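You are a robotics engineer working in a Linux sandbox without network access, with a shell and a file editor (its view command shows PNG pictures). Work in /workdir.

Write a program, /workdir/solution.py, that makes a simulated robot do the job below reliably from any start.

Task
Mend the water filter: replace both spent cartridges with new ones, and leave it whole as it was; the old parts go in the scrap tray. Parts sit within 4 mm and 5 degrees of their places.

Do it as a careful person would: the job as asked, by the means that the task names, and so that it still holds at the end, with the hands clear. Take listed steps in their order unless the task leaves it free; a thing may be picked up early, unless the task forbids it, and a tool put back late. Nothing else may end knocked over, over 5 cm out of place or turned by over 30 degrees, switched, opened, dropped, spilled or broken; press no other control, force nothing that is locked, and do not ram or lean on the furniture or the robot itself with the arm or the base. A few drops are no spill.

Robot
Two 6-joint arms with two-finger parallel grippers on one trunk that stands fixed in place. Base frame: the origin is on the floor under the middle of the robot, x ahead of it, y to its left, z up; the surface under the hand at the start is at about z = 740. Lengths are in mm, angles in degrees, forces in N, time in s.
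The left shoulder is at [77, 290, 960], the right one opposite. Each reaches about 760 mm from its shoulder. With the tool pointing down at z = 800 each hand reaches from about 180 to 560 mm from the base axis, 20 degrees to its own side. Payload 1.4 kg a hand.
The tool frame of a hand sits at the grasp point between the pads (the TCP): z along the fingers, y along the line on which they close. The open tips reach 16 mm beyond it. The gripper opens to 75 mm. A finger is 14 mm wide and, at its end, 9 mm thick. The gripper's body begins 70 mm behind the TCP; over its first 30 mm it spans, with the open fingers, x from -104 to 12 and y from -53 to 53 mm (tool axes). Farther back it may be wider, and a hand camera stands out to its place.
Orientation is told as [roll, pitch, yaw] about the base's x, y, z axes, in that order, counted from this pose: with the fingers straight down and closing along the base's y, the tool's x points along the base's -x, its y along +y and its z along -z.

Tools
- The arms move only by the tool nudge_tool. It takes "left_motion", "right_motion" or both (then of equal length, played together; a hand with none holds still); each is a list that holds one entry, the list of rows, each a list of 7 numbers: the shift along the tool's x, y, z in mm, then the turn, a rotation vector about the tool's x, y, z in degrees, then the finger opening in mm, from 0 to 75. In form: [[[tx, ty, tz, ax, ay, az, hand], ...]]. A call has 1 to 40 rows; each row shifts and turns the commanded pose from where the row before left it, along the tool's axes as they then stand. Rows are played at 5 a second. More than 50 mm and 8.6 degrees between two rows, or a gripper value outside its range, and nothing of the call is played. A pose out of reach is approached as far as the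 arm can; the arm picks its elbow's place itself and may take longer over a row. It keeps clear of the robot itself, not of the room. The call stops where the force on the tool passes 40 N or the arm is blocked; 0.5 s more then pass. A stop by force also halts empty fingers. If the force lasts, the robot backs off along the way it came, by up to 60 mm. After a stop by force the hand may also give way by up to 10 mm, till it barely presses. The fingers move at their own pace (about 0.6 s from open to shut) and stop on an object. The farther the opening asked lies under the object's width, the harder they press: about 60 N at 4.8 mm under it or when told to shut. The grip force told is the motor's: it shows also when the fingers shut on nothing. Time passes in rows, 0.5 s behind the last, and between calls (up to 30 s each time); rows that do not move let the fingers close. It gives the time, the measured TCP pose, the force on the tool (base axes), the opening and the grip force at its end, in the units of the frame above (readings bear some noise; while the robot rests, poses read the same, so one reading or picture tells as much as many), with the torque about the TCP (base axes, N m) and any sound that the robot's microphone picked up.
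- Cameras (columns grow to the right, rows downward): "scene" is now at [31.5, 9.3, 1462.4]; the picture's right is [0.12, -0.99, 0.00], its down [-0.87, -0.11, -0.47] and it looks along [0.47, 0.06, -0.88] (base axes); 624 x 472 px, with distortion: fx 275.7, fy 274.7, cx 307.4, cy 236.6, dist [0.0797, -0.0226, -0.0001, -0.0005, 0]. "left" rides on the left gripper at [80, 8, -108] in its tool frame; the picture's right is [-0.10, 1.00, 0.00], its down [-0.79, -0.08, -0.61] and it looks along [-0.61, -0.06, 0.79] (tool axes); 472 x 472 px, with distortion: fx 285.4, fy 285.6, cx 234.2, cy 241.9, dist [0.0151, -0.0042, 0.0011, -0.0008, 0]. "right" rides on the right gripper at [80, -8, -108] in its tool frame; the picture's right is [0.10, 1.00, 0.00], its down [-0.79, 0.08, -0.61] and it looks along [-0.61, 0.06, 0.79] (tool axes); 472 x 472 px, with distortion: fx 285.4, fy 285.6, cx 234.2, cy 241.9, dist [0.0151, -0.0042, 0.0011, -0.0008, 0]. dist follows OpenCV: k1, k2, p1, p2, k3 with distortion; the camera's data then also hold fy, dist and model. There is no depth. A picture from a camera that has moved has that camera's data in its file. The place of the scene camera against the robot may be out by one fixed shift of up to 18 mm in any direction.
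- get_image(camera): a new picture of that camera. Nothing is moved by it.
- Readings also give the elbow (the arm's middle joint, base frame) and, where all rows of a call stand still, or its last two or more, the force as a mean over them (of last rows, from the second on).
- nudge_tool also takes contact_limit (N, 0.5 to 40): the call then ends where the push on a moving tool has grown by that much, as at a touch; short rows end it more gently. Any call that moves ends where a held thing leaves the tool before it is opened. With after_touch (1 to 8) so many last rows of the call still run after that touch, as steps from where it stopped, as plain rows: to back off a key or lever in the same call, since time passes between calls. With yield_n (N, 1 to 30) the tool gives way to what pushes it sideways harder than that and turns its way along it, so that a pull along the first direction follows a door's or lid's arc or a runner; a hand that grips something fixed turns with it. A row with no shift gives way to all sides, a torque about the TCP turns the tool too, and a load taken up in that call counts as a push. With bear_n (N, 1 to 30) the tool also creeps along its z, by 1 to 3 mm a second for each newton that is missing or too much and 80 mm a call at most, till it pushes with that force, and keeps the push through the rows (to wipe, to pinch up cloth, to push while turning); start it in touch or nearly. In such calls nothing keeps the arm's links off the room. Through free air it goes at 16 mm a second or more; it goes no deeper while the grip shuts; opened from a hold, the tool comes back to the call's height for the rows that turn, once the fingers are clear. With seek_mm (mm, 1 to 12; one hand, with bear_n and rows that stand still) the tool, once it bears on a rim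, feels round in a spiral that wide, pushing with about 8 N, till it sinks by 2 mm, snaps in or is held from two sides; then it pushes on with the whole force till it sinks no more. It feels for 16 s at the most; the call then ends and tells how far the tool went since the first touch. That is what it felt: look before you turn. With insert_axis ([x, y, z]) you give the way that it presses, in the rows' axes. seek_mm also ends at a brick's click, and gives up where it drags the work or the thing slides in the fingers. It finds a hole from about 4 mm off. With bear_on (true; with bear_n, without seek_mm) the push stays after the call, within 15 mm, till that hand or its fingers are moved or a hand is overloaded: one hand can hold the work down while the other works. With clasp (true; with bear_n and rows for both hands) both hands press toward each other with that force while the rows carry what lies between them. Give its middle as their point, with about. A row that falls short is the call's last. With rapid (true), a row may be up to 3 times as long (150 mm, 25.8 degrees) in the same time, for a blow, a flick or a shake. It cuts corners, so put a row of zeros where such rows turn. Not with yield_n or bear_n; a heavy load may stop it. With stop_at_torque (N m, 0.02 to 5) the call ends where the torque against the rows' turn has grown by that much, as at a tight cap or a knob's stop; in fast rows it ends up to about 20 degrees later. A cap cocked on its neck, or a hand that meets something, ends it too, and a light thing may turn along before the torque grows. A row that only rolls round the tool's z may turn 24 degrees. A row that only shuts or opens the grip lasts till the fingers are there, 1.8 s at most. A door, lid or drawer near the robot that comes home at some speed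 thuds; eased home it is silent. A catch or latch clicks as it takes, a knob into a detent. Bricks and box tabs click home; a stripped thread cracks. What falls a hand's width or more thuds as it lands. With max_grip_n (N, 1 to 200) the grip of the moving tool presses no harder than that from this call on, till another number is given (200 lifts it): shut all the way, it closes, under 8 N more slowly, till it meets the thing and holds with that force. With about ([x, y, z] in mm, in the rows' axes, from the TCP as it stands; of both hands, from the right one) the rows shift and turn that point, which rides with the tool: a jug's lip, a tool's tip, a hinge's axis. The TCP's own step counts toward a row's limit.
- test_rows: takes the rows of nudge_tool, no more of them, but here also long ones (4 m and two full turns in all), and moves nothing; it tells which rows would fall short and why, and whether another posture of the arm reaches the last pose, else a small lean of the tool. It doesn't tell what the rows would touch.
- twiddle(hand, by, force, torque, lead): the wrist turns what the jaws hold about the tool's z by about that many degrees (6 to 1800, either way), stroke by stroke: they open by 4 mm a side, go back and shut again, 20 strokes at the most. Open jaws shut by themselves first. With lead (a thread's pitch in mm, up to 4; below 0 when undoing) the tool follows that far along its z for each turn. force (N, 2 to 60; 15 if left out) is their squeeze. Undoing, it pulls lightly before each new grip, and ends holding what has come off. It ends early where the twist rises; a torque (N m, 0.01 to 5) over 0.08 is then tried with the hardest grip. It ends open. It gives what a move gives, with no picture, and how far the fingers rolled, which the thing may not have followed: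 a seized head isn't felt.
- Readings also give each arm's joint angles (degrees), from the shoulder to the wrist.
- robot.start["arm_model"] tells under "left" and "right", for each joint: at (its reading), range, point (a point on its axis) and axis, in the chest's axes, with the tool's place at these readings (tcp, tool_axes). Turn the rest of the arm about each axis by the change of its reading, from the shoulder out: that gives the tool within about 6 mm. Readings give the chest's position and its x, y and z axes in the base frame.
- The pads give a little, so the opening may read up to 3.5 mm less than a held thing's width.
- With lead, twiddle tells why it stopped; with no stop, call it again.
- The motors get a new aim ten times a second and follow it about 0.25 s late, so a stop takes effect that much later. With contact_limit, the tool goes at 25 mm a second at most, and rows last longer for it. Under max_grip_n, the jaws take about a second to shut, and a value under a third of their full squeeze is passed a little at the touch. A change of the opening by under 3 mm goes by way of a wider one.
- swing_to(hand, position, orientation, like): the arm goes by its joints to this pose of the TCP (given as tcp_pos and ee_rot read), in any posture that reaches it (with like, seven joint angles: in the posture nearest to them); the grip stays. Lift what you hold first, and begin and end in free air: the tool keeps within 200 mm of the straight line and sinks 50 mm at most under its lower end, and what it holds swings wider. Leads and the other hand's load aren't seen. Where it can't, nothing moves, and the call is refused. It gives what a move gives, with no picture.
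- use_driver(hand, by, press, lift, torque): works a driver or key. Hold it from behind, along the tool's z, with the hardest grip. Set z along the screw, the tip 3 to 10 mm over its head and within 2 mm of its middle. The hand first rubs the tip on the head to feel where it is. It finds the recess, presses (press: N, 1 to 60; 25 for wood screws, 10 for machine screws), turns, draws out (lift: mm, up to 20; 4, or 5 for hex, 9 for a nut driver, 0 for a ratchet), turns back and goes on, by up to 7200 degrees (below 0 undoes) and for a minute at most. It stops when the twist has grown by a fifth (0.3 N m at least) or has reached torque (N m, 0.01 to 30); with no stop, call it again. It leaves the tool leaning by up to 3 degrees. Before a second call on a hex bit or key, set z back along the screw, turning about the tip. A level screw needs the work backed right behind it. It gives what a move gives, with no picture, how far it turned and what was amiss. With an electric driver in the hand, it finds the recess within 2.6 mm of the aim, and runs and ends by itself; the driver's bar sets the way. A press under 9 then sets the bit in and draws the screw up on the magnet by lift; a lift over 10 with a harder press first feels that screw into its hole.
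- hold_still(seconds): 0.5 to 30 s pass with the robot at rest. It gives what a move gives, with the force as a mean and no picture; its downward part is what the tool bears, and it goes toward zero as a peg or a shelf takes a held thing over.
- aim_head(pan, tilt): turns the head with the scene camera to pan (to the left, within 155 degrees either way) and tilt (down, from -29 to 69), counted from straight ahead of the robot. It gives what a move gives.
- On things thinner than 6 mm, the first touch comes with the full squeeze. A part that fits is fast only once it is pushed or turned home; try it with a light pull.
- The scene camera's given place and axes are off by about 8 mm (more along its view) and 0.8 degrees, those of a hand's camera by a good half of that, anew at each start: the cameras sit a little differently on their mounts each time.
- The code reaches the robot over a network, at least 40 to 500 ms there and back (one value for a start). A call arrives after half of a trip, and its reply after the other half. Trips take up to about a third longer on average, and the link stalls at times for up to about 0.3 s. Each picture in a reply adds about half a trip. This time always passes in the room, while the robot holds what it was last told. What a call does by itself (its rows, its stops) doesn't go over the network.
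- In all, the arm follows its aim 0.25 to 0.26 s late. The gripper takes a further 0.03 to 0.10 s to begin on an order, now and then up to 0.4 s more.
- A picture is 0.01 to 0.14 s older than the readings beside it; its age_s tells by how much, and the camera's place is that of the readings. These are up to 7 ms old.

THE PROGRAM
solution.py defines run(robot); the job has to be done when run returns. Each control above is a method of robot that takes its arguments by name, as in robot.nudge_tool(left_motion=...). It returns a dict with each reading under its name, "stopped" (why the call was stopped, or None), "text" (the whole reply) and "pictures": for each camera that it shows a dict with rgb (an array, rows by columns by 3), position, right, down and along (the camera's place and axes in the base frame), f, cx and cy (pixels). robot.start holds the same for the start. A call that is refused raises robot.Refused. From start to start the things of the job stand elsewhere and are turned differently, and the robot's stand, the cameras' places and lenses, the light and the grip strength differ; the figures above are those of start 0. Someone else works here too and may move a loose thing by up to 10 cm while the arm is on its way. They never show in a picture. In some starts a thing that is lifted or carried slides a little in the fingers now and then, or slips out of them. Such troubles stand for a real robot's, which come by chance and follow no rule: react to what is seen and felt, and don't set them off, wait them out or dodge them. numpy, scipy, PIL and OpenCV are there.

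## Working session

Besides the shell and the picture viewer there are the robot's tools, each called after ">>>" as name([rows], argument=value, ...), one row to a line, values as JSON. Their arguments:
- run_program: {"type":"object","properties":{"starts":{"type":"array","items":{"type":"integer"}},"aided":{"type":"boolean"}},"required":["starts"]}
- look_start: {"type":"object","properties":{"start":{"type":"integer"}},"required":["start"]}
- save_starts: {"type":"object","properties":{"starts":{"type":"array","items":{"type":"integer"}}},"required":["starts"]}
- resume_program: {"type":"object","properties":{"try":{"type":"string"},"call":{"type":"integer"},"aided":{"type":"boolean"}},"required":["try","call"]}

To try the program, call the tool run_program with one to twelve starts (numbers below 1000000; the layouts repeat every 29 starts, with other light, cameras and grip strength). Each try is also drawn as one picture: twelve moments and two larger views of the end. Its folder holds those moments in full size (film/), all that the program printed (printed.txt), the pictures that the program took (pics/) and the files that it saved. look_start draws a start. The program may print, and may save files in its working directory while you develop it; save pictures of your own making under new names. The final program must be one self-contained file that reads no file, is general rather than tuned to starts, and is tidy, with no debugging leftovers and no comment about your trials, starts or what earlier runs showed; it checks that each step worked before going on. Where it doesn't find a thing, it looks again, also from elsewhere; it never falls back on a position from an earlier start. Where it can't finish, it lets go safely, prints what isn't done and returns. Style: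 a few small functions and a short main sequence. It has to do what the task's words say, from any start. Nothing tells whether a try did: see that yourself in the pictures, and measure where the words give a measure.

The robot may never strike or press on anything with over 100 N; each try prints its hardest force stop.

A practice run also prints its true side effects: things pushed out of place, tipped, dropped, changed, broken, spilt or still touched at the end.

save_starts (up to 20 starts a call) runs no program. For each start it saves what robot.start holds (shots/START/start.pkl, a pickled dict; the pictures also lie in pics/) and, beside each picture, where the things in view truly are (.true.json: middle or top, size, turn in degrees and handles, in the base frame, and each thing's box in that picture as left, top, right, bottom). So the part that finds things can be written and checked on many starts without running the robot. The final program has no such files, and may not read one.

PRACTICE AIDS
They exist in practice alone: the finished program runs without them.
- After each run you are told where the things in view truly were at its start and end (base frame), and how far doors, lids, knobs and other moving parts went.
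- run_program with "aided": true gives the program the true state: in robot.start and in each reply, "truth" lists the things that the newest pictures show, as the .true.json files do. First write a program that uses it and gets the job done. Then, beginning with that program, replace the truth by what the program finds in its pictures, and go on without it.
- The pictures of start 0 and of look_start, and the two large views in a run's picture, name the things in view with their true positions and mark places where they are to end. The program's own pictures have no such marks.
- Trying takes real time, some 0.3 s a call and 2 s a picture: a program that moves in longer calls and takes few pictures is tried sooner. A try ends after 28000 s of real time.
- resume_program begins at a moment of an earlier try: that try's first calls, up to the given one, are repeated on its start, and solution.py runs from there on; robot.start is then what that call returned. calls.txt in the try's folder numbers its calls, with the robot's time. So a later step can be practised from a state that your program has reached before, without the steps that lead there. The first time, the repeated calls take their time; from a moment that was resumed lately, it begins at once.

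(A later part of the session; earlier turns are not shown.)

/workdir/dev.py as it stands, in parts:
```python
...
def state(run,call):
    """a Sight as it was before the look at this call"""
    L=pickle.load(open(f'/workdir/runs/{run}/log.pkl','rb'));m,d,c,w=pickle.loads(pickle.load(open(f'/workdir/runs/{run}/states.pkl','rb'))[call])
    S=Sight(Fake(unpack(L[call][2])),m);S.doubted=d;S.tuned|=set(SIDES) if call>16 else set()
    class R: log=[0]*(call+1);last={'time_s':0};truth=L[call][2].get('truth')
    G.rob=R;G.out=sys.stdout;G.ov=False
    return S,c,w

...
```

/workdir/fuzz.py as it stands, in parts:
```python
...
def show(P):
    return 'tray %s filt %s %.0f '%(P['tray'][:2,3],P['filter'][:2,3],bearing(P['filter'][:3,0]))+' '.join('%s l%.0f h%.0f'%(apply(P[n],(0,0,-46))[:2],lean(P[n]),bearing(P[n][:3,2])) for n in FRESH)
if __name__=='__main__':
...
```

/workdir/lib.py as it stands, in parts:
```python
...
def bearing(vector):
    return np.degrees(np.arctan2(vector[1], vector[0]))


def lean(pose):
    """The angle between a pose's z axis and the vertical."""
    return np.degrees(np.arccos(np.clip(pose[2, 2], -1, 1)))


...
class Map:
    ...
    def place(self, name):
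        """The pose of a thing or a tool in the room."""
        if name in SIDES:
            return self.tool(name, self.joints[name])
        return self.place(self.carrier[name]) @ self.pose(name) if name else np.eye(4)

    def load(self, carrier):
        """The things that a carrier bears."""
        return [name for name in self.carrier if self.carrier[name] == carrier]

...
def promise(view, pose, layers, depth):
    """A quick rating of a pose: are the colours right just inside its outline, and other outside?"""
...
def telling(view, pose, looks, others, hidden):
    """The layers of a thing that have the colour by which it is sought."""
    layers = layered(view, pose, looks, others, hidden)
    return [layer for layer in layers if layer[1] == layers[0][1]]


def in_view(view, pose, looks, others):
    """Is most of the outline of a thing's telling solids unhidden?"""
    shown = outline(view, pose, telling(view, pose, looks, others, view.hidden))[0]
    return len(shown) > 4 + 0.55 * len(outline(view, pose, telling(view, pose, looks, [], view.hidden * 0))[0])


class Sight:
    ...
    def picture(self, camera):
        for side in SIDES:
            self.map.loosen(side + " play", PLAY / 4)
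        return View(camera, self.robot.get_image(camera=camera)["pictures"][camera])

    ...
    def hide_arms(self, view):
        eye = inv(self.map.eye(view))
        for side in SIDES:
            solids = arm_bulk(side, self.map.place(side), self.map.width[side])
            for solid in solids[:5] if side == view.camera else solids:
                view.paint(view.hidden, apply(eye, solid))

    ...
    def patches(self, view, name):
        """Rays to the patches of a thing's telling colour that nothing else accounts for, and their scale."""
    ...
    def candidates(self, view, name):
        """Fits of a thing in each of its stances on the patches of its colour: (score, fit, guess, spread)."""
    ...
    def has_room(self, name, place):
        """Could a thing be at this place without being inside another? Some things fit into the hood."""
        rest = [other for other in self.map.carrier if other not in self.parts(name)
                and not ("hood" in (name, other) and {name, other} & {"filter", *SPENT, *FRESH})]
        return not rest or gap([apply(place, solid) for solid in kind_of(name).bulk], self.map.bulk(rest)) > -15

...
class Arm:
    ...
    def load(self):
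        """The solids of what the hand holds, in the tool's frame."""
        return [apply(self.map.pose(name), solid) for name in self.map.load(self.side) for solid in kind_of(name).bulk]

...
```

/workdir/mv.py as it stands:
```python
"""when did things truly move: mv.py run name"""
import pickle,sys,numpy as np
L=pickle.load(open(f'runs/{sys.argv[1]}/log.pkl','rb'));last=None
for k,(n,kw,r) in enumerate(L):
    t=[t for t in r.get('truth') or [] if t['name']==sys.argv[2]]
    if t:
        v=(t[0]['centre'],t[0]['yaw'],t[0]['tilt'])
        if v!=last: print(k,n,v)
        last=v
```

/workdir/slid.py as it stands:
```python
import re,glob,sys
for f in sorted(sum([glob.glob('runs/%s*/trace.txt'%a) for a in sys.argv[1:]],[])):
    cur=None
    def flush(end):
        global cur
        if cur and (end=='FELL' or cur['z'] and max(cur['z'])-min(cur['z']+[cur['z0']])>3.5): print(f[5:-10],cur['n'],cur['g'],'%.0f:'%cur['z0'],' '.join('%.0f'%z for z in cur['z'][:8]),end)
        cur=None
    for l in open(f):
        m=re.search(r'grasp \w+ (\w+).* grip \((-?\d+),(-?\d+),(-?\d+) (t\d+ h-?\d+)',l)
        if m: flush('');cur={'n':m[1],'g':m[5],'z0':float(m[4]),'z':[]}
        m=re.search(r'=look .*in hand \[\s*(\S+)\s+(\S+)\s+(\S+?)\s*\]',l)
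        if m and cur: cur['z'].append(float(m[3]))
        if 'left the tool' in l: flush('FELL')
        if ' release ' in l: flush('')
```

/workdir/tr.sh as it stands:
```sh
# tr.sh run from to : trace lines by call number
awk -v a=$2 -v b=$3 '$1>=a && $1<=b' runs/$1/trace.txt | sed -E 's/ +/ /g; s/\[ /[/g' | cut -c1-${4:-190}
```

```bash
cd /workdir; rm -rf old/src_043; cp -r src old/src_043; python3 - <<'E'
import pickle
L=pickle.load(open('runs/042_start204/log.pkl','rb'));last=None
for k in range(0,98):
    n,kw,r=L[k]
    t=sorted([(t['centre'],t['tilt']) for t in r.get('truth') or [] if t['name']=='spent cartridge' and t['centre'][1]>60])
    if t and t!=last: print(k,n,t);last=t
E
sh tr.sh 042_start204 46 66 120
```

```text
0 start [([505.0, 81.0, 825.0], 0)]
62 nudge_tool [([507.0, 82.0, 825.0], 2)]
64 nudge_tool [([508.0, 82.0, 826.0], 3)]
65 nudge_tool [([508.0, 82.0, 826.0], 4)]
97 nudge_tool [([508.0, 83.0, 826.0], 4)]
 46 109 =look right hod[in hand [0.7 -3.9 141.5] l0] ERR hood(-5,0,0|-1)
 47 112 =move (556,-519,879 t60 h-30) r miss [1.9 -0.9 6.4] [-0.1 -0.6 0.3] F[1 0 -2] w59.2
 48 114 =push 3 z879.6 F[-4 2 2] w59.2
 49 115 =push 0 z881.0 F[5 -2 0] w59.2
 49 115 release hood at [557.4 -519. 739.4] lean 1
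 50 117 =jaws 69 F[4 -2 1] w69.3
 51 119 =move (502,-488,915 t60 h-29) r miss [1.6 0.9 4.4] [-0.3 -0.5 -0.3] F[-1 -1 -1] w69.3
 52 119 =look right hod ERR hood(-6,-1,-0|-0)
 52 119 scrap spent 1
 52 119 pick spent 1
 52 119 grasp right spent 1 (481,6,841 t55 h-28) grip (-1,0,-30 t55 h0)
 53 126 =jaws 62 F[0 -1 0] w62.1
 54 133 =travel (424,37,887 t55 h-28) r miss [-1.3 0. 1.8] [-0.1 0.4 -0.2] F[0 -1 0] w62.1
 55 134 =move (424,37,887 t55 h-28) r miss [-0.9 2.1 1.9] [-0.4 0.3 0.1] F[-1 -2 0] w62.1
 55 134 =settle r miss [-0.9 2.1 1.9] [-0.4 0.3 0.1] F[-1 -2 0] w62.1
 56 134 =look right fir fr2 ERR 
 57 137 =move (455,20,861 t55 h-29) r miss [-1.3 0.7 3.4] [-0.1 -0.1 0.1] F[0 4 0] w62.1
 60 141 =settle r miss [-0.3 -0.3 1.5] [-0. -0.1 0.2] F[-2 -6 -1] w62.1
 61 141 =look right fir let ERR leaflet(6,-1,-0|2)
 62 144 =move (480,7,841 t55 h-28) r miss [-4. 0.4 4.6] [0.3 -0.2 -0.5] F[-3 -1 2] w62.2
```

>>> run_program(starts=[206,207,208,209,210,211,212,213,214,215,216,217], aided=true)

```text
start 206: the program ran to its end; ended at 947 s after 376 calls; force stops 0; side effects: none; picture: runs/043_start206/film.png
truly, at the start (base frame, mm): water filter middle [437.0, -65.0, 828.0], turned -84.0 degrees; filter hood middle [439.0, -43.0, 839.0], turned -84.0 degrees; fresh cartridge middle [447.0, 122.0, 794.0], turned 78.0 degrees; fresh cartridge middle [653.0, 171.0, 762.0], turned -98.0 degrees; spent cartridge middle [435.0, -7.0, 825.0], turned -84.0 degrees; spent cartridge middle [443.0, -80.0, 825.0], turned -84.0 degrees; filter scrap top [485.0, -290.0, 744.0], turned -90.0 degrees; scrap tray middle [485.0, -290.0, 755.0], turned -90.0 degrees
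truly, at the end (base frame, mm): water filter middle [437.0, -65.0, 828.0], turned -84.0 degrees; filter hood middle [420.0, -609.0, 809.0], turned -121.0 degrees; fresh cartridge middle [443.0, -80.0, 825.0], turned 39.0 degrees; fresh cartridge middle [673.0, 107.0, 764.0], turned -146.0 degrees; spent cartridge middle [544.0, -281.0, 766.0], turned 1.0 degrees; spent cartridge middle [429.0, -278.0, 766.0], turned 179.0 degrees; filter scrap top [485.0, -290.0, 744.0], turned -90.0 degrees; scrap tray middle [485.0, -290.0, 755.0], turned -90.0 degrees
truly, parts that move: door lever turns from 0 (shut) to 40 (open) degrees: -0 at the start, -0 to -0 on the way, -0 at the end
Gave up: no hand can take fresh 2. Not done: fit the second new cartridge, put the hood back, check the tray.
167 the left arm was stopped; 202 not found: fresh 2; 209 no hand can take fresh 2; 242 not found: fresh 2; 276 not found: fresh 2; 291 no hand can take fresh 2; 324 not found: fresh 2; 358 not found: fresh 2; 371 no hand can take fresh 2;
calls 377 t 947.2 cpu 240

start 207: the program ran to its end; ended at 590 s after 294 calls; force stops 0; side effects: none; picture: runs/043_start207/film.png
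truly, at the start (base frame, mm): water filter middle [515.0, 37.0, 828.0], turned -92.0 degrees; filter hood middle [521.0, 58.0, 839.0], turned -92.0 degrees; fresh cartridge middle [412.0, 267.0, 794.0], turned -81.0 degrees; fresh cartridge middle [399.0, 192.0, 794.0], turned -66.0 degrees; spent cartridge middle [522.0, 95.0, 825.0], turned -92.0 degrees; spent cartridge middle [520.0, 21.0, 825.0], turned -92.0 degrees; filter scrap top [485.0, -190.0, 744.0], turned -90.0 degrees; scrap tray middle [485.0, -190.0, 755.0], turned -90.0 degrees; cartridge holder middle [520.0, 250.0, 751.0], turned -90.0 degrees
truly, at the end (base frame, mm): water filter middle [511.0, 36.0, 828.0], turned -89.0 degrees; filter hood middle [516.0, 58.0, 839.0], turned -90.0 degrees; fresh cartridge middle [514.0, 94.0, 825.0], turned -95.0 degrees; fresh cartridge middle [516.0, 20.0, 825.0], turned -141.0 degrees; spent cartridge middle [476.0, -221.0, 766.0], turned -90.0 degrees; spent cartridge middle [464.0, -164.0, 766.0], turned 92.0 degrees; filter scrap top [485.0, -190.0, 744.0], turned -90.0 degrees; cartridge holder middle [520.0, 250.0, 751.0], turned -90.0 degrees; scrap tray middle [485.0, -190.0, 755.0], turned -90.0 degrees

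calls 295 t 589.8 cpu 98

start 208: the program ran to its end; ended at 555 s after 274 calls; force stops 0; side effects: none; picture: runs/043_start208/film.png
truly, at the start (base frame, mm): water filter middle [332.0, -141.0, 828.0], turned -91.0 degrees; filter hood middle [337.0, -119.0, 839.0], turned -91.0 degrees; fresh cartridge middle [448.0, 190.0, 794.0], turned 131.0 degrees; fresh cartridge middle [426.0, 100.0, 802.0], turned -123.0 degrees; spent cartridge middle [338.0, -82.0, 825.0], turned -91.0 degrees; spent cartridge middle [336.0, -156.0, 825.0], turned -91.0 degrees; filter scrap top [385.0, -340.0, 744.0], turned -90.0 degrees; scrap tray middle [385.0, -340.0, 755.0], turned -90.0 degrees; cartridge holder middle [405.0, 79.0, 751.0], turned -57.0 degrees; filter leaflet middle [604.0, -172.0, 873.0], turned -88.0 degrees
truly, at the end (base frame, mm): water filter middle [332.0, -140.0, 828.0], turned -91.0 degrees; filter hood middle [336.0, -118.0, 839.0], turned -91.0 degrees; fresh cartridge middle [336.0, -156.0, 825.0], turned 71.0 degrees; fresh cartridge middle [337.0, -82.0, 825.0], turned -154.0 degrees; spent cartridge middle [430.0, -328.0, 766.0], turned -179.0 degrees; spent cartridge middle [335.0, -328.0, 766.0], turned 178.0 degrees; filter scrap top [385.0, -340.0, 744.0], turned -90.0 degrees; scrap tray middle [385.0, -340.0, 755.0], turned -90.0 degrees
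truly, parts that move: door lever turns from 0 (shut) to 40 (open) degrees: -0 at the start, -0 to -0 on the way, -0 at the end

calls 275 t 555.4 cpu 95

start 209: the program ran to its end; ended at 1065 s after 450 calls; force stops 0; side effects: none; picture: runs/043_start209/film.png
truly, at the start (base frame, mm): water filter middle [468.0, -42.0, 828.0], turned -83.0 degrees; filter hood middle [470.0, -20.0, 839.0], turned -83.0 degrees; fresh cartridge middle [360.0, -31.0, 794.0], turned 28.0 degrees; fresh cartridge middle [389.0, 183.0, 794.0], turned -72.0 degrees; spent cartridge middle [466.0, 16.0, 825.0], turned -83.0 degrees; spent cartridge middle [474.0, -57.0, 825.0], turned -83.0 degrees; filter scrap top [435.0, -240.0, 744.0], turned -90.0 degrees; scrap tray middle [435.0, -240.0, 755.0], turned -90.0 degrees; cartridge holder middle [470.0, 200.0, 751.0], turned -90.0 degrees; filter leaflet middle [669.0, -89.0, 873.0], turned -89.0 degrees
truly, at the end (base frame, mm): water filter middle [468.0, -42.0, 828.0], turned -83.0 degrees; filter hood middle [645.0, -542.0, 770.0], turned -137.0 degrees; fresh cartridge middle [466.0, 15.0, 825.0], turned 21.0 degrees; fresh cartridge middle [474.0, -58.0, 825.0], turned -156.0 degrees; spent cartridge middle [491.0, -242.0, 766.0], turned -179.0 degrees; spent cartridge middle [393.0, -227.0, 766.0], turned 1.0 degrees; filter scrap top [435.0, -240.0, 744.0], turned -90.0 degrees; cartridge holder middle [470.0, 200.0, 751.0], turned -90.0 degrees; scrap tray middle [435.0, -240.0, 755.0], turned -90.0 degrees
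Traceback (most recent call last):
  File "/workdir/lib.py", line 1447, in recover
    arm.anchor()
    ~~~~~~~~~~^^
  File "/workdir/lib.py", line 985, in anchor
    reply = self.robot.swing_to(hand=self.side, position=position, orientation=rotation, like=joints)
  File "/workdir/dev.py", line 16, in f
    if len(s.log)>G.limit: raise RuntimeError('call limit')
                           ^^^^^^^^^^^^^^^^^^^^^^^^^^^^^^^^
RuntimeError: call limit
233 the right arm was stopped; 258 the right arm was stopped; 297 not found: hood; 335 not found: hood; 373 not found: hood; 411 not found: hood; 449 not found: hood;
calls 451 t 1065.2 cpu 234

start 210: the program ran to its end; ended at 644 s after 264 calls; force stops 0; side effects: none; picture: runs/043_start210/film.png
truly, at the start (base frame, mm): water filter middle [408.0, 10.0, 828.0], turned -98.0 degrees; filter hood middle [415.0, 30.0, 839.0], turned -98.0 degrees; fresh cartridge middle [385.0, 236.0, 794.0], turned 73.0 degrees; fresh cartridge middle [518.0, 58.0, 794.0], turned 3.0 degrees; spent cartridge middle [421.0, 67.0, 825.0], turned -98.0 degrees; spent cartridge middle [410.0, -6.0, 825.0], turned -98.0 degrees; filter scrap top [435.0, -190.0, 744.0], turned -90.0 degrees; scrap tray middle [435.0, -190.0, 755.0], turned -90.0 degrees; cartridge holder middle [470.0, 250.0, 751.0], turned -90.0 degrees; filter leaflet middle [663.0, 32.0, 873.0], turned -90.0 degrees
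truly, at the end (base frame, mm): water filter middle [408.0, 10.0, 828.0], turned -98.0 degrees; filter hood middle [415.0, 30.0, 839.0], turned -99.0 degrees; fresh cartridge middle [410.0, -7.0, 825.0], turned -39.0 degrees; fresh cartridge middle [420.0, 67.0, 825.0], turned -22.0 degrees; spent cartridge middle [386.0, -183.0, 766.0], turned -179.0 degrees; spent cartridge middle [475.0, -177.0, 766.0], turned 180.0 degrees; filter scrap top [435.0, -189.0, 744.0], turned -90.0 degrees; cartridge holder middle [470.0, 250.0, 751.0], turned -90.0 degrees; scrap tray middle [435.0, -189.0, 755.0], turned -90.0 degrees

calls 265 t 644.1 cpu 92

start 211: the program ran to its end; ended at 505 s after 257 calls; force stops 0; side effects: none; picture: runs/043_start211/film.png
truly, at the start (base frame, mm): water filter middle [442.0, 86.0, 828.0], turned -97.0 degrees; filter hood middle [450.0, 107.0, 839.0], turned -97.0 degrees; fresh cartridge middle [431.0, 300.0, 794.0], turned -91.0 degrees; fresh cartridge middle [543.0, -17.0, 794.0], turned 180.0 degrees; spent cartridge middle [454.0, 143.0, 825.0], turned -97.0 degrees; spent cartridge middle [445.0, 70.0, 825.0], turned -97.0 degrees; scrap tray middle [485.0, -140.0, 755.0], turned -90.0 degrees; cartridge holder middle [520.0, 300.0, 751.0], turned -90.0 degrees
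truly, at the end (base frame, mm): water filter middle [442.0, 86.0, 828.0], turned -97.0 degrees; filter hood middle [450.0, 107.0, 839.0], turned -98.0 degrees; fresh cartridge middle [453.0, 143.0, 825.0], turned -142.0 degrees; fresh cartridge middle [445.0, 69.0, 825.0], turned 173.0 degrees; spent cartridge middle [530.0, -130.0, 766.0], turned -180.0 degrees; spent cartridge middle [433.0, -126.0, 766.0], turned 178.0 degrees; filter scrap top [485.0, -139.0, 744.0], turned -91.0 degrees; cartridge holder middle [520.0, 300.0, 751.0], turned -90.0 degrees

calls 258 t 504.6 cpu 93

start 212: the program ran to its end; ended at 485 s after 251 calls; force stops 0; side effects: none; picture: runs/043_start212/film.png
truly, at the start (base frame, mm): water filter middle [447.0, -35.0, 828.0], turned -87.0 degrees; filter hood middle [450.0, -14.0, 839.0], turned -87.0 degrees; fresh cartridge middle [385.0, 252.0, 794.0], turned 60.0 degrees; fresh cartridge middle [382.0, 172.0, 794.0], turned 141.0 degrees; spent cartridge middle [448.0, 23.0, 825.0], turned -87.0 degrees; spent cartridge middle [452.0, -51.0, 825.0], turned -87.0 degrees; filter scrap top [435.0, -240.0, 744.0], turned -90.0 degrees; scrap tray middle [435.0, -240.0, 755.0], turned -90.0 degrees; cartridge holder middle [470.0, 200.0, 751.0], turned -90.0 degrees; filter leaflet middle [649.0, 31.0, 873.0], turned -88.0 degrees
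truly, at the end (base frame, mm): water filter middle [447.0, -35.0, 828.0], turned -87.0 degrees; filter hood middle [449.0, -14.0, 839.0], turned -87.0 degrees; fresh cartridge middle [452.0, -51.0, 825.0], turned 33.0 degrees; fresh cartridge middle [447.0, 23.0, 825.0], turned 144.0 degrees; spent cartridge middle [484.0, -250.0, 766.0], turned 180.0 degrees; spent cartridge middle [386.0, -227.0, 766.0], turned 0.0 degrees; filter scrap top [435.0, -239.0, 744.0], turned -90.0 degrees; scrap tray middle [435.0, -239.0, 755.0], turned -90.0 degrees; cartridge holder middle [470.0, 200.0, 751.0], turned -90.0 degrees

calls 252 t 484.7 cpu 94

start 213: the program ran to its end; ended at 529 s after 264 calls; force stops 0; side effects: none; picture: runs/043_start213/film.png
truly, at the start (base frame, mm): water filter middle [392.0, -17.0, 828.0], turned -67.0 degrees; filter hood middle [388.0, 4.0, 839.0], turned -67.0 degrees; fresh cartridge middle [319.0, 254.0, 794.0], turned 171.0 degrees; fresh cartridge middle [302.0, 154.0, 794.0], turned 13.0 degrees; spent cartridge middle [373.0, 38.0, 825.0], turned -67.0 degrees; spent cartridge middle [402.0, -30.0, 825.0], turned -67.0 degrees; filter scrap top [385.0, -240.0, 744.0], turned -90.0 degrees; scrap tray middle [385.0, -240.0, 755.0], turned -90.0 degrees; cartridge holder middle [420.0, 200.0, 751.0], turned -90.0 degrees; filter leaflet middle [601.0, -17.0, 873.0], turned -90.0 degrees
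truly, at the end (base frame, mm): water filter middle [392.0, -17.0, 828.0], turned -67.0 degrees; filter hood middle [388.0, 5.0, 839.0], turned -68.0 degrees; fresh cartridge middle [402.0, -29.0, 825.0], turned -150.0 degrees; fresh cartridge middle [375.0, 38.0, 825.0], turned -53.0 degrees; spent cartridge middle [432.0, -242.0, 766.0], turned 178.0 degrees; spent cartridge middle [330.0, -225.0, 766.0], turned 178.0 degrees; filter scrap top [385.0, -238.0, 744.0], turned -91.0 degrees; scrap tray middle [385.0, -238.0, 755.0], turned -91.0 degrees; cartridge holder middle [420.0, 200.0, 751.0], turned -90.0 degrees

calls 265 t 528.8 cpu 95

start 214: the program ran to its end; ended at 500 s after 266 calls; force stops 0; side effects: none; picture: runs/043_start214/film.png
truly, at the start (base frame, mm): water filter middle [479.0, -77.0, 828.0], turned -87.0 degrees; filter hood middle [483.0, -55.0, 839.0], turned -87.0 degrees; fresh cartridge middle [399.0, 75.0, 794.0], turned 133.0 degrees; fresh cartridge middle [368.0, 200.0, 794.0], turned 77.0 degrees; spent cartridge middle [481.0, -19.0, 825.0], turned -87.0 degrees; spent cartridge middle [485.0, -92.0, 825.0], turned -87.0 degrees; filter scrap top [435.0, -290.0, 744.0], turned -90.0 degrees; cartridge holder middle [470.0, 150.0, 751.0], turned -90.0 degrees; scrap tray middle [435.0, -290.0, 755.0], turned -90.0 degrees; filter leaflet middle [655.0, -170.0, 873.0], turned -89.0 degrees
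truly, at the end (base frame, mm): water filter middle [479.0, -77.0, 828.0], turned -87.0 degrees; filter hood middle [483.0, -54.0, 839.0], turned -88.0 degrees; fresh cartridge middle [481.0, -19.0, 825.0], turned 121.0 degrees; fresh cartridge middle [484.0, -92.0, 825.0], turned 80.0 degrees; spent cartridge middle [477.0, -279.0, 766.0], turned 179.0 degrees; spent cartridge middle [387.0, -284.0, 766.0], turned 178.0 degrees; filter scrap top [435.0, -290.0, 744.0], turned -90.0 degrees; scrap tray middle [435.0, -290.0, 755.0], turned -90.0 degrees

calls 267 t 500.4 cpu 89

start 215: the program ran to its end; ended at 524 s after 264 calls; force stops 0; side effects: none; picture: runs/043_start215/film.png
truly, at the start (base frame, mm): water filter middle [459.0, 20.0, 828.0], turned -90.0 degrees; filter hood middle [463.0, 41.0, 839.0], turned -90.0 degrees; fresh cartridge middle [428.0, 205.0, 794.0], turned 35.0 degrees; fresh cartridge middle [566.0, -13.0, 794.0], turned -37.0 degrees; spent cartridge middle [463.0, 78.0, 825.0], turned -90.0 degrees; spent cartridge middle [464.0, 4.0, 825.0], turned -90.0 degrees; filter scrap top [485.0, -190.0, 744.0], turned -90.0 degrees; scrap tray middle [485.0, -190.0, 755.0], turned -90.0 degrees; cartridge holder middle [520.0, 250.0, 751.0], turned -90.0 degrees; filter leaflet middle [714.0, 32.0, 873.0], turned -88.0 degrees
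truly, at the end (base frame, mm): water filter middle [459.0, 20.0, 828.0], turned -90.0 degrees; filter hood middle [462.0, 41.0, 839.0], turned -90.0 degrees; fresh cartridge middle [463.0, 4.0, 825.0], turned -10.0 degrees; fresh cartridge middle [463.0, 78.0, 825.0], turned 8.0 degrees; spent cartridge middle [530.0, -180.0, 766.0], turned -179.0 degrees; spent cartridge middle [436.0, -177.0, 766.0], turned 0.0 degrees; filter scrap top [485.0, -190.0, 744.0], turned -90.0 degrees; scrap tray middle [485.0, -190.0, 755.0], turned -90.0 degrees; cartridge holder middle [520.0, 250.0, 751.0], turned -90.0 degrees

calls 265 t 523.8 cpu 100

start 216: the program ran to its end; ended at 534 s after 250 calls; force stops 0; side effects: none; picture: runs/043_start216/film.png
truly, at the start (base frame, mm): water filter middle [432.0, -50.0, 828.0], turned -86.0 degrees; filter hood middle [436.0, -28.0, 839.0], turned -86.0 degrees; fresh cartridge middle [385.0, 206.0, 794.0], turned -62.0 degrees; fresh cartridge middle [393.0, 110.0, 794.0], turned 9.0 degrees; spent cartridge middle [433.0, 9.0, 825.0], turned -86.0 degrees; spent cartridge middle [438.0, -65.0, 825.0], turned -86.0 degrees; filter scrap top [435.0, -290.0, 744.0], turned -90.0 degrees; cartridge holder middle [470.0, 150.0, 751.0], turned -90.0 degrees; scrap tray middle [435.0, -290.0, 755.0], turned -90.0 degrees; filter leaflet middle [668.0, -86.0, 873.0], turned -90.0 degrees
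truly, at the end (base frame, mm): water filter middle [432.0, -50.0, 828.0], turned -86.0 degrees; filter hood middle [434.0, -27.0, 839.0], turned -86.0 degrees; fresh cartridge middle [433.0, 9.0, 825.0], turned -117.0 degrees; fresh cartridge middle [438.0, -65.0, 825.0], turned -62.0 degrees; spent cartridge middle [488.0, -289.0, 766.0], turned 179.0 degrees; spent cartridge middle [383.0, -279.0, 766.0], turned 179.0 degrees; filter scrap top [435.0, -290.0, 744.0], turned -90.0 degrees; scrap tray middle [435.0, -290.0, 755.0], turned -90.0 degrees; cartridge holder middle [470.0, 150.0, 751.0], turned -90.0 degrees

calls 251 t 533.8 cpu 95

start 217: the program ran to its end; ended at 525 s after 249 calls; force stops 0; side effects: none; picture: runs/043_start217/film.png
truly, at the start (base frame, mm): water filter middle [338.0, -142.0, 828.0], turned -76.0 degrees; filter hood middle [338.0, -120.0, 839.0], turned -76.0 degrees; fresh cartridge middle [459.0, -46.0, 794.0], turned -22.0 degrees; fresh cartridge middle [321.0, 95.0, 794.0], turned 127.0 degrees; spent cartridge middle [328.0, -84.0, 825.0], turned -76.0 degrees; spent cartridge middle [347.0, -156.0, 825.0], turned -76.0 degrees; filter scrap top [385.0, -340.0, 744.0], turned -90.0 degrees; scrap tray middle [385.0, -340.0, 755.0], turned -90.0 degrees; cartridge holder middle [420.0, 100.0, 751.0], turned -90.0 degrees; filter leaflet middle [614.0, -115.0, 873.0], turned -90.0 degrees
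truly, at the end (base frame, mm): water filter middle [338.0, -142.0, 828.0], turned -76.0 degrees; filter hood middle [338.0, -119.0, 839.0], turned -75.0 degrees; fresh cartridge middle [328.0, -84.0, 825.0], turned -38.0 degrees; fresh cartridge middle [347.0, -156.0, 825.0], turned 144.0 degrees; spent cartridge middle [437.0, -327.0, 766.0], turned -180.0 degrees; spent cartridge middle [330.0, -327.0, 766.0], turned 179.0 degrees; filter scrap top [385.0, -339.0, 744.0], turned -90.0 degrees; scrap tray middle [385.0, -339.0, 755.0], turned -90.0 degrees

calls 250 t 525.1 cpu 99
```

```bash
cd /workdir; sh tr.sh 043_start209 218 300 150
```

```text
218 460 =look left fir try let fr2 DOUBT {'spent 1'} ERR 
219 460 =look right fir let hor fr2 DOUBT {'spent 1'} ERR 
219 460 mount fresh 2 [array([2.1, 0.2, 1. ])]
219 460 put_on_hood 
219 460 pick hood
220 467 =travel (250,420,1040 t10 h30) l miss [-0.4 1. 7.6] [-0.2 -2. 0.3] F[-1 0 0] w56.7
220 467 grasp right hood (518,-559,880 t40 h-29) grip (-0,-4,140 t40 h90)
221 469 =jaws 75 F[0 1 0] w74.8
222 473 =travel (473,-534,941 t40 h-29) r miss [-3.3 -4.7 -3.2] [0.9 0.4 0.1] F[0 0 -1] w74.8
223 475 =move (473,-534,941 t40 h-29) r miss [-1. -0.8 -2.8] [0.3 0.4 -0.2] F[0 -1 -1] w74.8
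223 475 =settle r miss [-1. -0.8 -2.8] [0.3 0.4 -0.2] F[0 -1 -1] w74.8
224 475 =look right hod DOUBT {'spent 1'} ERR 
225 477 =move (498,-548,907 t40 h-29) r miss [-1.9 2.4 -2.8] [0.1 0.5 0. ] F[-3 2 0] w74.8
226 479 =settle r miss [0. 0.8 0.3] [0.1 -0. -0. ] F[0 0 0] w74.8
227 479 =look right hod DOUBT {'spent 1'} ERR 
228 482 =move (518,-559,880 t40 h-30) r miss [0.9 0.5 -0.1] [-0.2 -0.1 -0.1] F[-3 2 -1] w74.8
228 482 =settle r miss [0.9 0.5 -0.1] [-0.2 -0.1 -0.1] F[-3 2 -1] w74.8
229 484 =jaws 0 F[-4 2 0] w59.2
230 486 =move (518,-558,905 t40 h-29) r miss [2.8 -1.2 -3. ] [0. -0.1 0. ] F[1 0 -2] w59.2
231 488 =move (518,-558,935 t40 h-29) r miss [1.7 -1.2 -3.3] [0. -0.1 0. ] F[-1 0 -3] w59.2
232 488 =look right hod[in hand [-0.4 -3.3 140.3] l1] DOUBT {'spent 1'} ERR 
233 492 !! stopped in row 9 (right hand): the held thing left the tool; the commanded pose is now the measured one None 
233 492 TROUBLE the right arm was stopped
233 492 recover 
238 498 =jaws 0 F[0 0 -1] w0.0
239 500 =jaws 75 F[0 -1 0] w74.8
239 500 put_on_hood 
240 502 =travel (520,-373,1026 t25 h-9) r miss [1.5 -2.3 1.7] [0.4 -0.6 0.4] F[-7 1 -3] w74.8
241 502 =look right hod(35,-21,-3|3) let DOUBT {'spent 1'} ERR 
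241 502 pick hood
241 502 grasp right hood (628,-404,879 t40 h-27) grip (-0,-4,140 t40 h90)
242 506 =jaws 75 F[-2 0 -1] w74.8
243 509 =travel (582,-381,940 t40 h-27) r miss [-2.3 -1. -3.9] [-0.1 0.7 -0.1] F[-3 0 -2] w74.8
244 511 =move (582,-381,940 t40 h-27) r miss [-0.2 0.1 -2.4] [0.1 0. -0.3] F[-3 -1 -1] w74.8
244 511 =settle r miss [-0.2 0.1 -2.4] [0.1 0. -0.3] F[-3 -1 -1] w74.8
245 511 =look right hod DOUBT {'spent 1'} ERR 
246 514 =move (608,-394,906 t40 h-27) r miss [1.3 -0.4 0.6] [0.4 -0.3 0.3] F[2 1 1] w74.8
246 514 =settle r miss [1.3 -0.4 0.6] [0.4 -0.3 0.3] F[2 1 1] w74.8
247 514 =look right hod DOUBT {'spent 1'} ERR 
248 516 =move (628,-404,879 t40 h-27) r miss [-0.1 0.7 2.2] [0.4 -0.3 0.1] F[-6 0 0] w74.8
253 524 =settle r miss [1.1 0.4 -0.4] [-0. -0.1 0.3] F[1 0 1] w74.8
254 526 =jaws 0 F[-1 0 0] w58.9
255 528 =move (629,-404,904 t40 h-27) r miss [-0.6 0.1 -4.7] [0.1 0.2 -0. ] F[-4 1 -3] w58.9
256 530 =move (629,-404,934 t40 h-27) r miss [0.6 0.2 -4.3] [0.1 0.2 -0. ] F[2 0 -4] w58.9
257 530 =look right hod[in hand [-0.2 -3. 139.9] l0] DOUBT {'spent 1'} ERR 
258 535 !! stopped in row 13 (right hand): the held thing left the tool; the commanded pose is now the measured one thud 
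258 535 TROUBLE the right arm was stopped
258 535 recover 
263 541 =jaws 0 F[0 0 1] w0.1
264 543 =jaws 75 F[0 0 1] w74.9
264 543 put_on_hood 
265 546 =travel (460,-298,1065 t25 h0) r miss [-1.3 0.3 -1. ] [0.3 0.2 0.5] F[-3 0 -3] w74.9
266 546 =look right fir sp2 try let DOUBT {'spent 1', 'hood'} ERR 
267 552 =travel (301,-299,1091 t40 h0) r miss [-2.6 0. 0.5] [0.3 -0.1 0.2] F[-1 0 0] w74.9
268 552 =look right fir try let DOUBT {'spent 1', 'hood'} ERR 
269 556 =travel (250,-420,1040 t10 h-30) r miss [0.3 -0.3 -4. ] [0.2 0.7 0.1] F[1 -1 0] w74.9
270 556 =look scene fir sp1 try let hor DOUBT {'hood'} ERR 
271 562 =travel (395,-176,1061 t40 h-35) r miss [-0.5 0.7 -3. ] [0.2 0.4 -0.4] F[0 -1 0] w74.9
272 562 =look right sp2 let DOUBT {'hood'} ERR 
273 567 =travel (325,-189,1059 t25 h-3) r miss [-3.6 -2.7 0.7] [0.1 -0.1 0.5] F[0 0 0] w74.9
274 567 =look right fir sp1 sp2 try let DOUBT {'hood'} ERR 
275 573 =travel (328,-393,1059 t25 h-10) r miss [-2.4 1.9 0.5] [0.3 -0.2 0.3] F[0 1 2] w74.9
276 573 =look right sp1 try let DOUBT {'hood'} ERR 
277 579 =travel (223,-172,971 t25 h-15) r miss [0.1 -0.5 1.5] [-0.4 -0.2 -0.2] F[0 -2 0] w74.9
278 579 =look right fir try let DOUBT {'hood'} ERR 
279 585 =travel (295,-367,934 t25 h-61) r miss [-3. -0.1 -5.1] [0.6 0.7 -0.2] F[0 0 -2] w74.9
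280 585 =look right try DOUBT {'hood'} ERR 
281 590 =travel (250,-420,1040 t10 h-30) r miss [-0.8 0.9 -2.7] [0.3 0.4 0.3] F[0 1 0] w74.9
282 594 =travel (419,267,997 t40 h-66) l miss [1.8 1.4 -2.7] [-0.4 0.4 -0.3] F[0 0 -2] w56.7
283 594 =look left fir try let hor DOUBT {'hood'} ERR 
284 602 =travel (250,420,1040 t10 h30) l miss [-3.6 -0.8 3.2] [0.3 -0.9 0.2] F[-2 -1 -2] w56.7
285 605 =travel (434,-357,919 t55 h-72) r miss [-3.4 2.8 -4.3] [0.1 0.6 -0.7] F[-2 -1 0] w74.9
286 605 =look right DOUBT {'hood'} ERR 
287 609 =travel (250,-420,1040 t10 h-30) r miss [-0.2 -0.3 2. ] [0.4 -0.7 0.4] F[1 -1 2] w74.9
288 614 =travel (231,200,1059 t25 h-61) l miss [-1. 1.8 2.3] [-0.8 -0.6 -0.1] F[-2 1 -1] w56.7
289 614 =look left fir try let hor DOUBT {'hood'} ERR 
290 620 =travel (250,420,1040 t10 h30) l miss [-0.4 0.5 -1.9] [0.2 0.6 -0.1] F[1 0 -1] w56.7
291 624 =travel (326,-549,971 t25 h-88) r miss [-2.6 3.6 -4.1] [0.3 0.6 -0.5] F[0 1 -2] w74.9
292 624 =look right DOUBT {'hood'} ERR 
293 628 =travel (250,-420,1040 t10 h-30) r miss [-0.2 -2. 0.3] [0.2 -0.5 0.3] F[-1 -1 0] w74.9
294 632 =travel (417,331,1015 t25 h-45) l miss [-0.3 0.7 -1. ] [-0.1 0.3 -0.3] F[1 0 1] w56.7
295 632 =look left fir try let hor DOUBT {'hood'} ERR 
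296 637 =travel (285,276,934 t25 h-52) l miss [-0.4 -0.8 4.1] [-0.4 -0.8 0.3] F[-2 1 0] w56.7
297 637 =look left fir hor DOUBT {'hood'} ERR 
297 637 TROUBLE not found: hood
297 637 recover 
```

```bash
cd /workdir; python3 mv.py 043_start209 'filter hood' | tail -22; ls runs/043_start209/ov | tr '\n' ' '
```

```text
0 start ([470.0, -20.0, 839.0], -83.0, 0)
26 nudge_tool ([470.0, -21.0, 840.0], -83.0, 0)
27 nudge_tool ([470.0, -22.0, 860.0], -83.0, 0)
28 nudge_tool ([472.0, -20.0, 969.0], -83.0, 0)
30 nudge_tool ([519.0, -565.0, 856.0], -120.0, 1)
31 nudge_tool ([520.0, -565.0, 857.0], -120.0, 1)
33 nudge_tool ([522.0, -564.0, 863.0], -120.0, 0)
35 nudge_tool ([521.0, -564.0, 826.0], -120.0, 0)
37 nudge_tool ([521.0, -563.0, 825.0], -120.0, 0)
40 nudge_tool ([523.0, -564.0, 810.0], -120.0, 0)
41 nudge_tool ([522.0, -563.0, 810.0], -120.0, 0)
43 nudge_tool ([522.0, -563.0, 809.0], -120.0, 0)
229 nudge_tool ([522.0, -563.0, 810.0], -120.0, 0)
230 nudge_tool ([524.0, -564.0, 830.0], -120.0, 0)
231 nudge_tool ([524.0, -564.0, 860.0], -120.0, 0)
233 nudge_tool ([631.0, -409.0, 809.0], -116.0, 0)
254 nudge_tool ([632.0, -408.0, 810.0], -116.0, 0)
255 nudge_tool ([631.0, -408.0, 829.0], -116.0, 0)
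256 nudge_tool ([632.0, -408.0, 859.0], -116.0, 0)
258 nudge_tool ([645.0, -542.0, 770.0], -137.0, 90)
005.jpg 007.jpg 009.jpg 012.jpg 014.jpg 016.jpg 020.jpg 022.jpg 029.jpg 034.jpg 039.jpg 045.jpg 049.jpg 051.jpg 060.jpg 065.jpg 066.jpg 074.jpg 075.jpg 081.jpg 082.jpg 087.jpg 091.jpg 096.jpg 100.jpg 101.jpg 107.jpg 108.jpg 114.jpg 115.jpg 120.jpg 124.jpg 132.jpg 136.jpg 137.jpg 142.jpg 143.jpg 146.jpg 147.jpg 164.jpg 165.jpg 170.jpg 173.jpg 183.jpg 187.jpg 188.jpg 191.jpg 192.jpg 201.jpg 202.jpg 218.jpg 219.jpg 224.jpg 227.jpg 232.jpg 241.jpg 245.jpg 247.jpg 257.jpg 266.jpg 268.jpg 270.jpg 272.jpg 274.jpg 276.jpg 278.jpg 280.jpg 283.jpg 286.jpg 289.jpg 292.jpg 295.jpg 297.jpg 304.jpg 306.jpg 308.jpg 310.jpg 312.jpg 314.jpg 316.jpg 318.jpg 321.jpg 324.jpg 327.jpg 330.jpg 333.jpg 335.jpg 342.jpg 344.jpg 346.jpg 348.jpg 350.jpg 352.jpg 354.jpg 356.jpg 359.jpg 362.jpg 365.jpg 368.jpg 371.jpg 373.jpg 380.jpg 382.jpg 384.jpg 386.jpg 388.jpg 390.jpg 392.jpg 394.jpg 397.jpg 400.jpg 403.jpg 406.jpg 409.jpg 411.jpg 418.jpg 420.jpg 422.jpg 424.jpg 426.jpg 428.jpg 430.jpg 432.jpg 435.jpg 438.jpg 441.jpg 444.jpg 447.jpg 449.jpg 
```

```bash
cd /workdir; python3 - <<'E'
import cv2,numpy as np
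I=[cv2.resize(cv2.imread('/workdir/runs/043_start209/ov/%03d.jpg'%k),(472,472)) for k in (266,268,270,276,280,286)]
cv2.imwrite('/workdir/v/a.png',np.vstack([np.hstack(I[:3]),np.hstack(I[3:])]))
E
```

```text
(no output)
```

View /workdir/v/a.png

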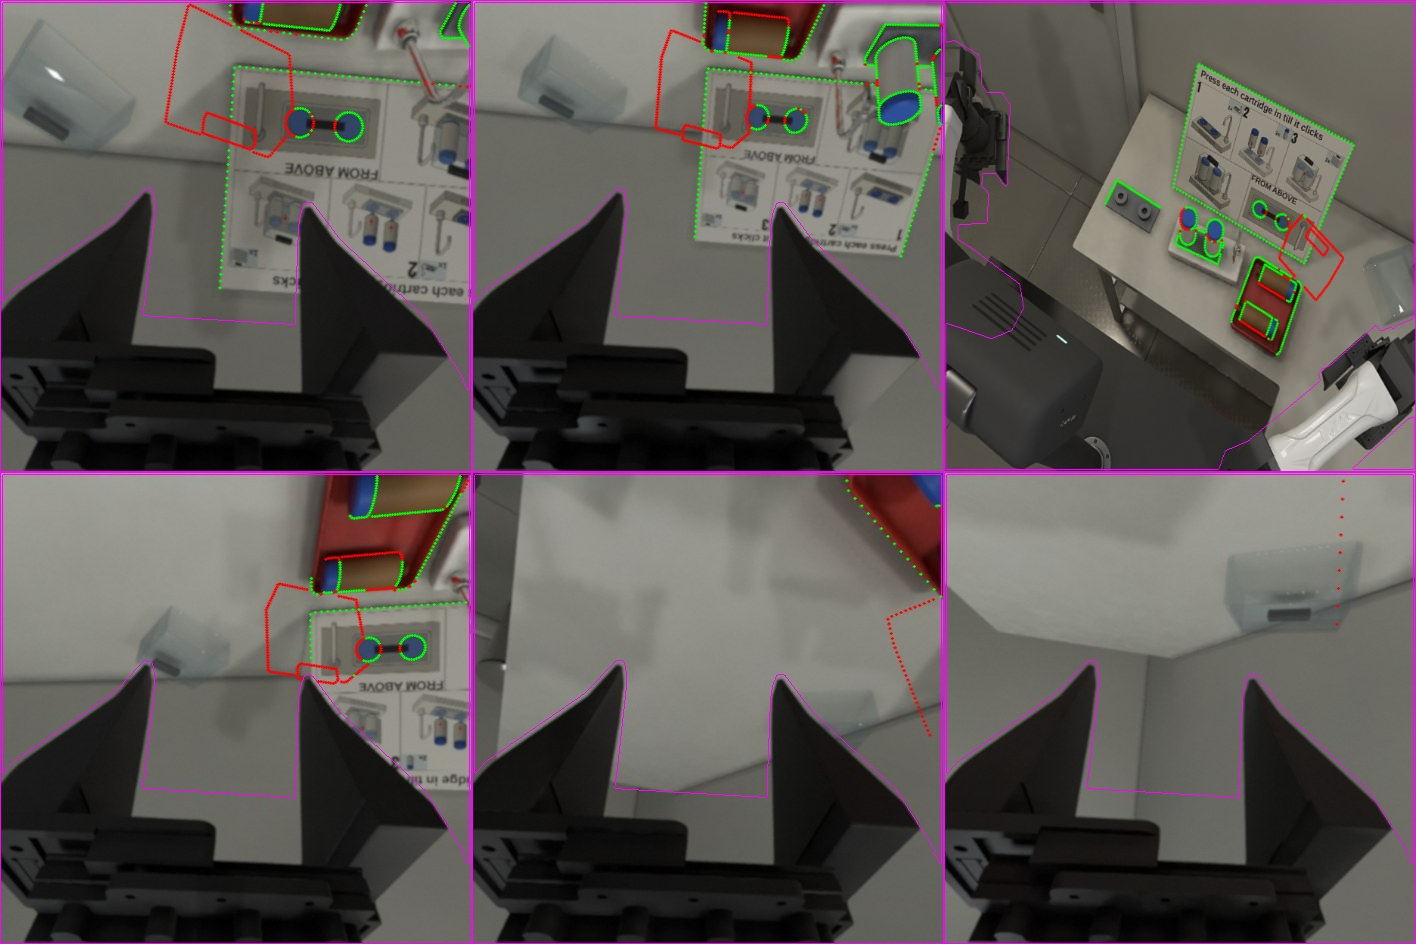

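```bash
cd /workdir; cat > dbg.py <<'E'
"""why a search fails: dbg.py run name calls.."""
from dev import *
run,name=sys.argv[1:3]
for call in map(int,sys.argv[3:]):
    S,c,w=state(run,call);S.stray=400;v=S.picture(c);S.hide_arms(v);m=S.map
    looks,others=S.looks(name),S.others(v,name)
    rays,scale=S.patches(v,name);eye=m.eye(v)
    print(call,'map',m.place(name)[:3,3],'rays',[(eye[:3,3]+r*(765-eye[2,3])/r[2])[:2].round().tolist() for r in rays[:8]])
    for sc,f,g,sp in sorted(S.candidates(v,name),key=lambda x:-x[0])[:3]:
        P=eye@f.pose
        print('  %.2f'%sc,P[:3,3],'l%.0f h%.0f'%(lean(P),bearing(P[:3,2])),f.agreed,f.shown,in_view(v,f.pose,looks,others),S.has_room(name,P),'%.2f'%promise(v,f.pose,telling(v,f.pose,looks,others,v.hidden),2))
E
python3 dbg.py 043_start209 hood 266 268 276 286 304 306; python3 slid.py 043
```

```text
266 map [ 561.3 -299.3  744.7] rays [[640.0, -153.0], [489.0, -190.0], [710.0, 122.0], [486.0, -73.0], [1010.0, -129.0], [515.0, -238.0], [991.0, 153.0], [972.0, 96.0]]
  0.16 [ 817.  -179.9  740. ] l0 h160 [5. 0.] [26  0] True False 0.17
  0.14 [735.8 -32.1 777.3] l4 h19 [6. 0.] [30  0] True False 0.12
  0.14 [ 764.7 -143.1  769.5] l94 h-171 [7. 4.] [16 89] False False 0.32
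268 map [ 561.3 -299.3  744.7] rays [[475.0, -278.0], [658.0, -153.0], [476.0, -207.0], [756.0, 120.0], [479.0, 22.0]]
  0.21 [567.4 -20.  739.6] l0 h96 [ 5. 30.] [30 79] True False 0.27
  0.21 [ 526.5 -189.7  740.1] l0 h115 [12. 13.] [46 89] True False 0.24
  0.19 [524.4 -49.9 783.1] l1 h154 [ 6. 31.] [32 89] True True 0.17
276 map [ 561.3 -299.3  744.7] rays [[377.0, -250.0], [480.0, -267.0], [654.0, -145.0], [383.0, -174.0], [392.0, -310.0], [455.0, -156.0], [1127.0, 233.0], [1095.0, 164.0]]
  0.23 [ 477.9 -237.1  774.6] l2 h170 [14. 54.] [ 62 128] True True 0.22
  0.23 [ 477.9 -237.1  774.7] l2 h174 [14. 54.] [ 62 129] True True 0.22
  0.23 [ 478.  -237.1  774.4] l2 h170 [14. 53.] [ 62 128] True True 0.22
286 map [ 561.3 -299.3  744.7] rays []
304 map [ 561.3 -299.3  744.7] rays [[640.0, -152.0], [490.0, -189.0], [710.0, 122.0], [483.0, -73.0], [1016.0, -125.0], [515.0, -227.0], [977.0, 100.0], [997.0, 158.0]]
  0.16 [ 824.9 -173.1  740.1] l0 h57 [5. 0.] [25  0] True False 0.18
  0.14 [ 767.2 -160.4  769.7] l88 h176 [7. 7.] [18 90] False False 0.33
  0.14 [ 760.3 -111.3  770.2] l88 h-165 [7. 6.] [17 93] False False 0.35
306 map [ 561.3 -299.3  744.7] rays [[637.0, -154.0], [510.0, -235.0], [1050.0, -106.0], [1003.0, 147.0], [1027.0, 216.0]]
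  0.18 [ 834.2 -163.5  740. ] l0 h70 [4. 0.] [16  0] False False 0.26
  0.15 [ 766.4 -146.1  769.2] l88 h-177 [8. 6.] [19 98] False False 0.35
  0.13 [ 765.5 -162.9  769.7] l88 h179 [8. 4.] [20 98] False False 0.35
043_start206 hood t30 h90 141: 142 147 147 
043_start206 spent t35 h0 -28: -6 -6 -6 -6 
043_start206 fresh t125 h0 -54: -57 FELL
043_start209 spent t35 h0 -28: -29 -26 -25 -26 
043_start209 hood t40 h90 140: 140 FELL
043_start209 hood t40 h90 140: 140 FELL
043_start210 hood t40 h180 140: 140 142 143 143 144 143 143 143 
043_start211 hood t60 h90 138: 142 142 142 
043_start212 spent t35 h0 -28: -29 -25 -25 -26 -26 
043_start213 spent t15 h0 -28: -37 -31 -30 -30 -30 
043_start215 spent t35 h0 -28: -30 -25 -25 -25 
043_start215 hood t50 h90 139: 139 143 143 143 143 143 143 143 
043_start216 hood t30 h90 141: 142 148 148 148 147 148 148 148 
043_start217 hood t30 h90 141: 143 150 150 
043_start217 hood t30 h90 141: 142 147 147 147 147 147 147 146 
```

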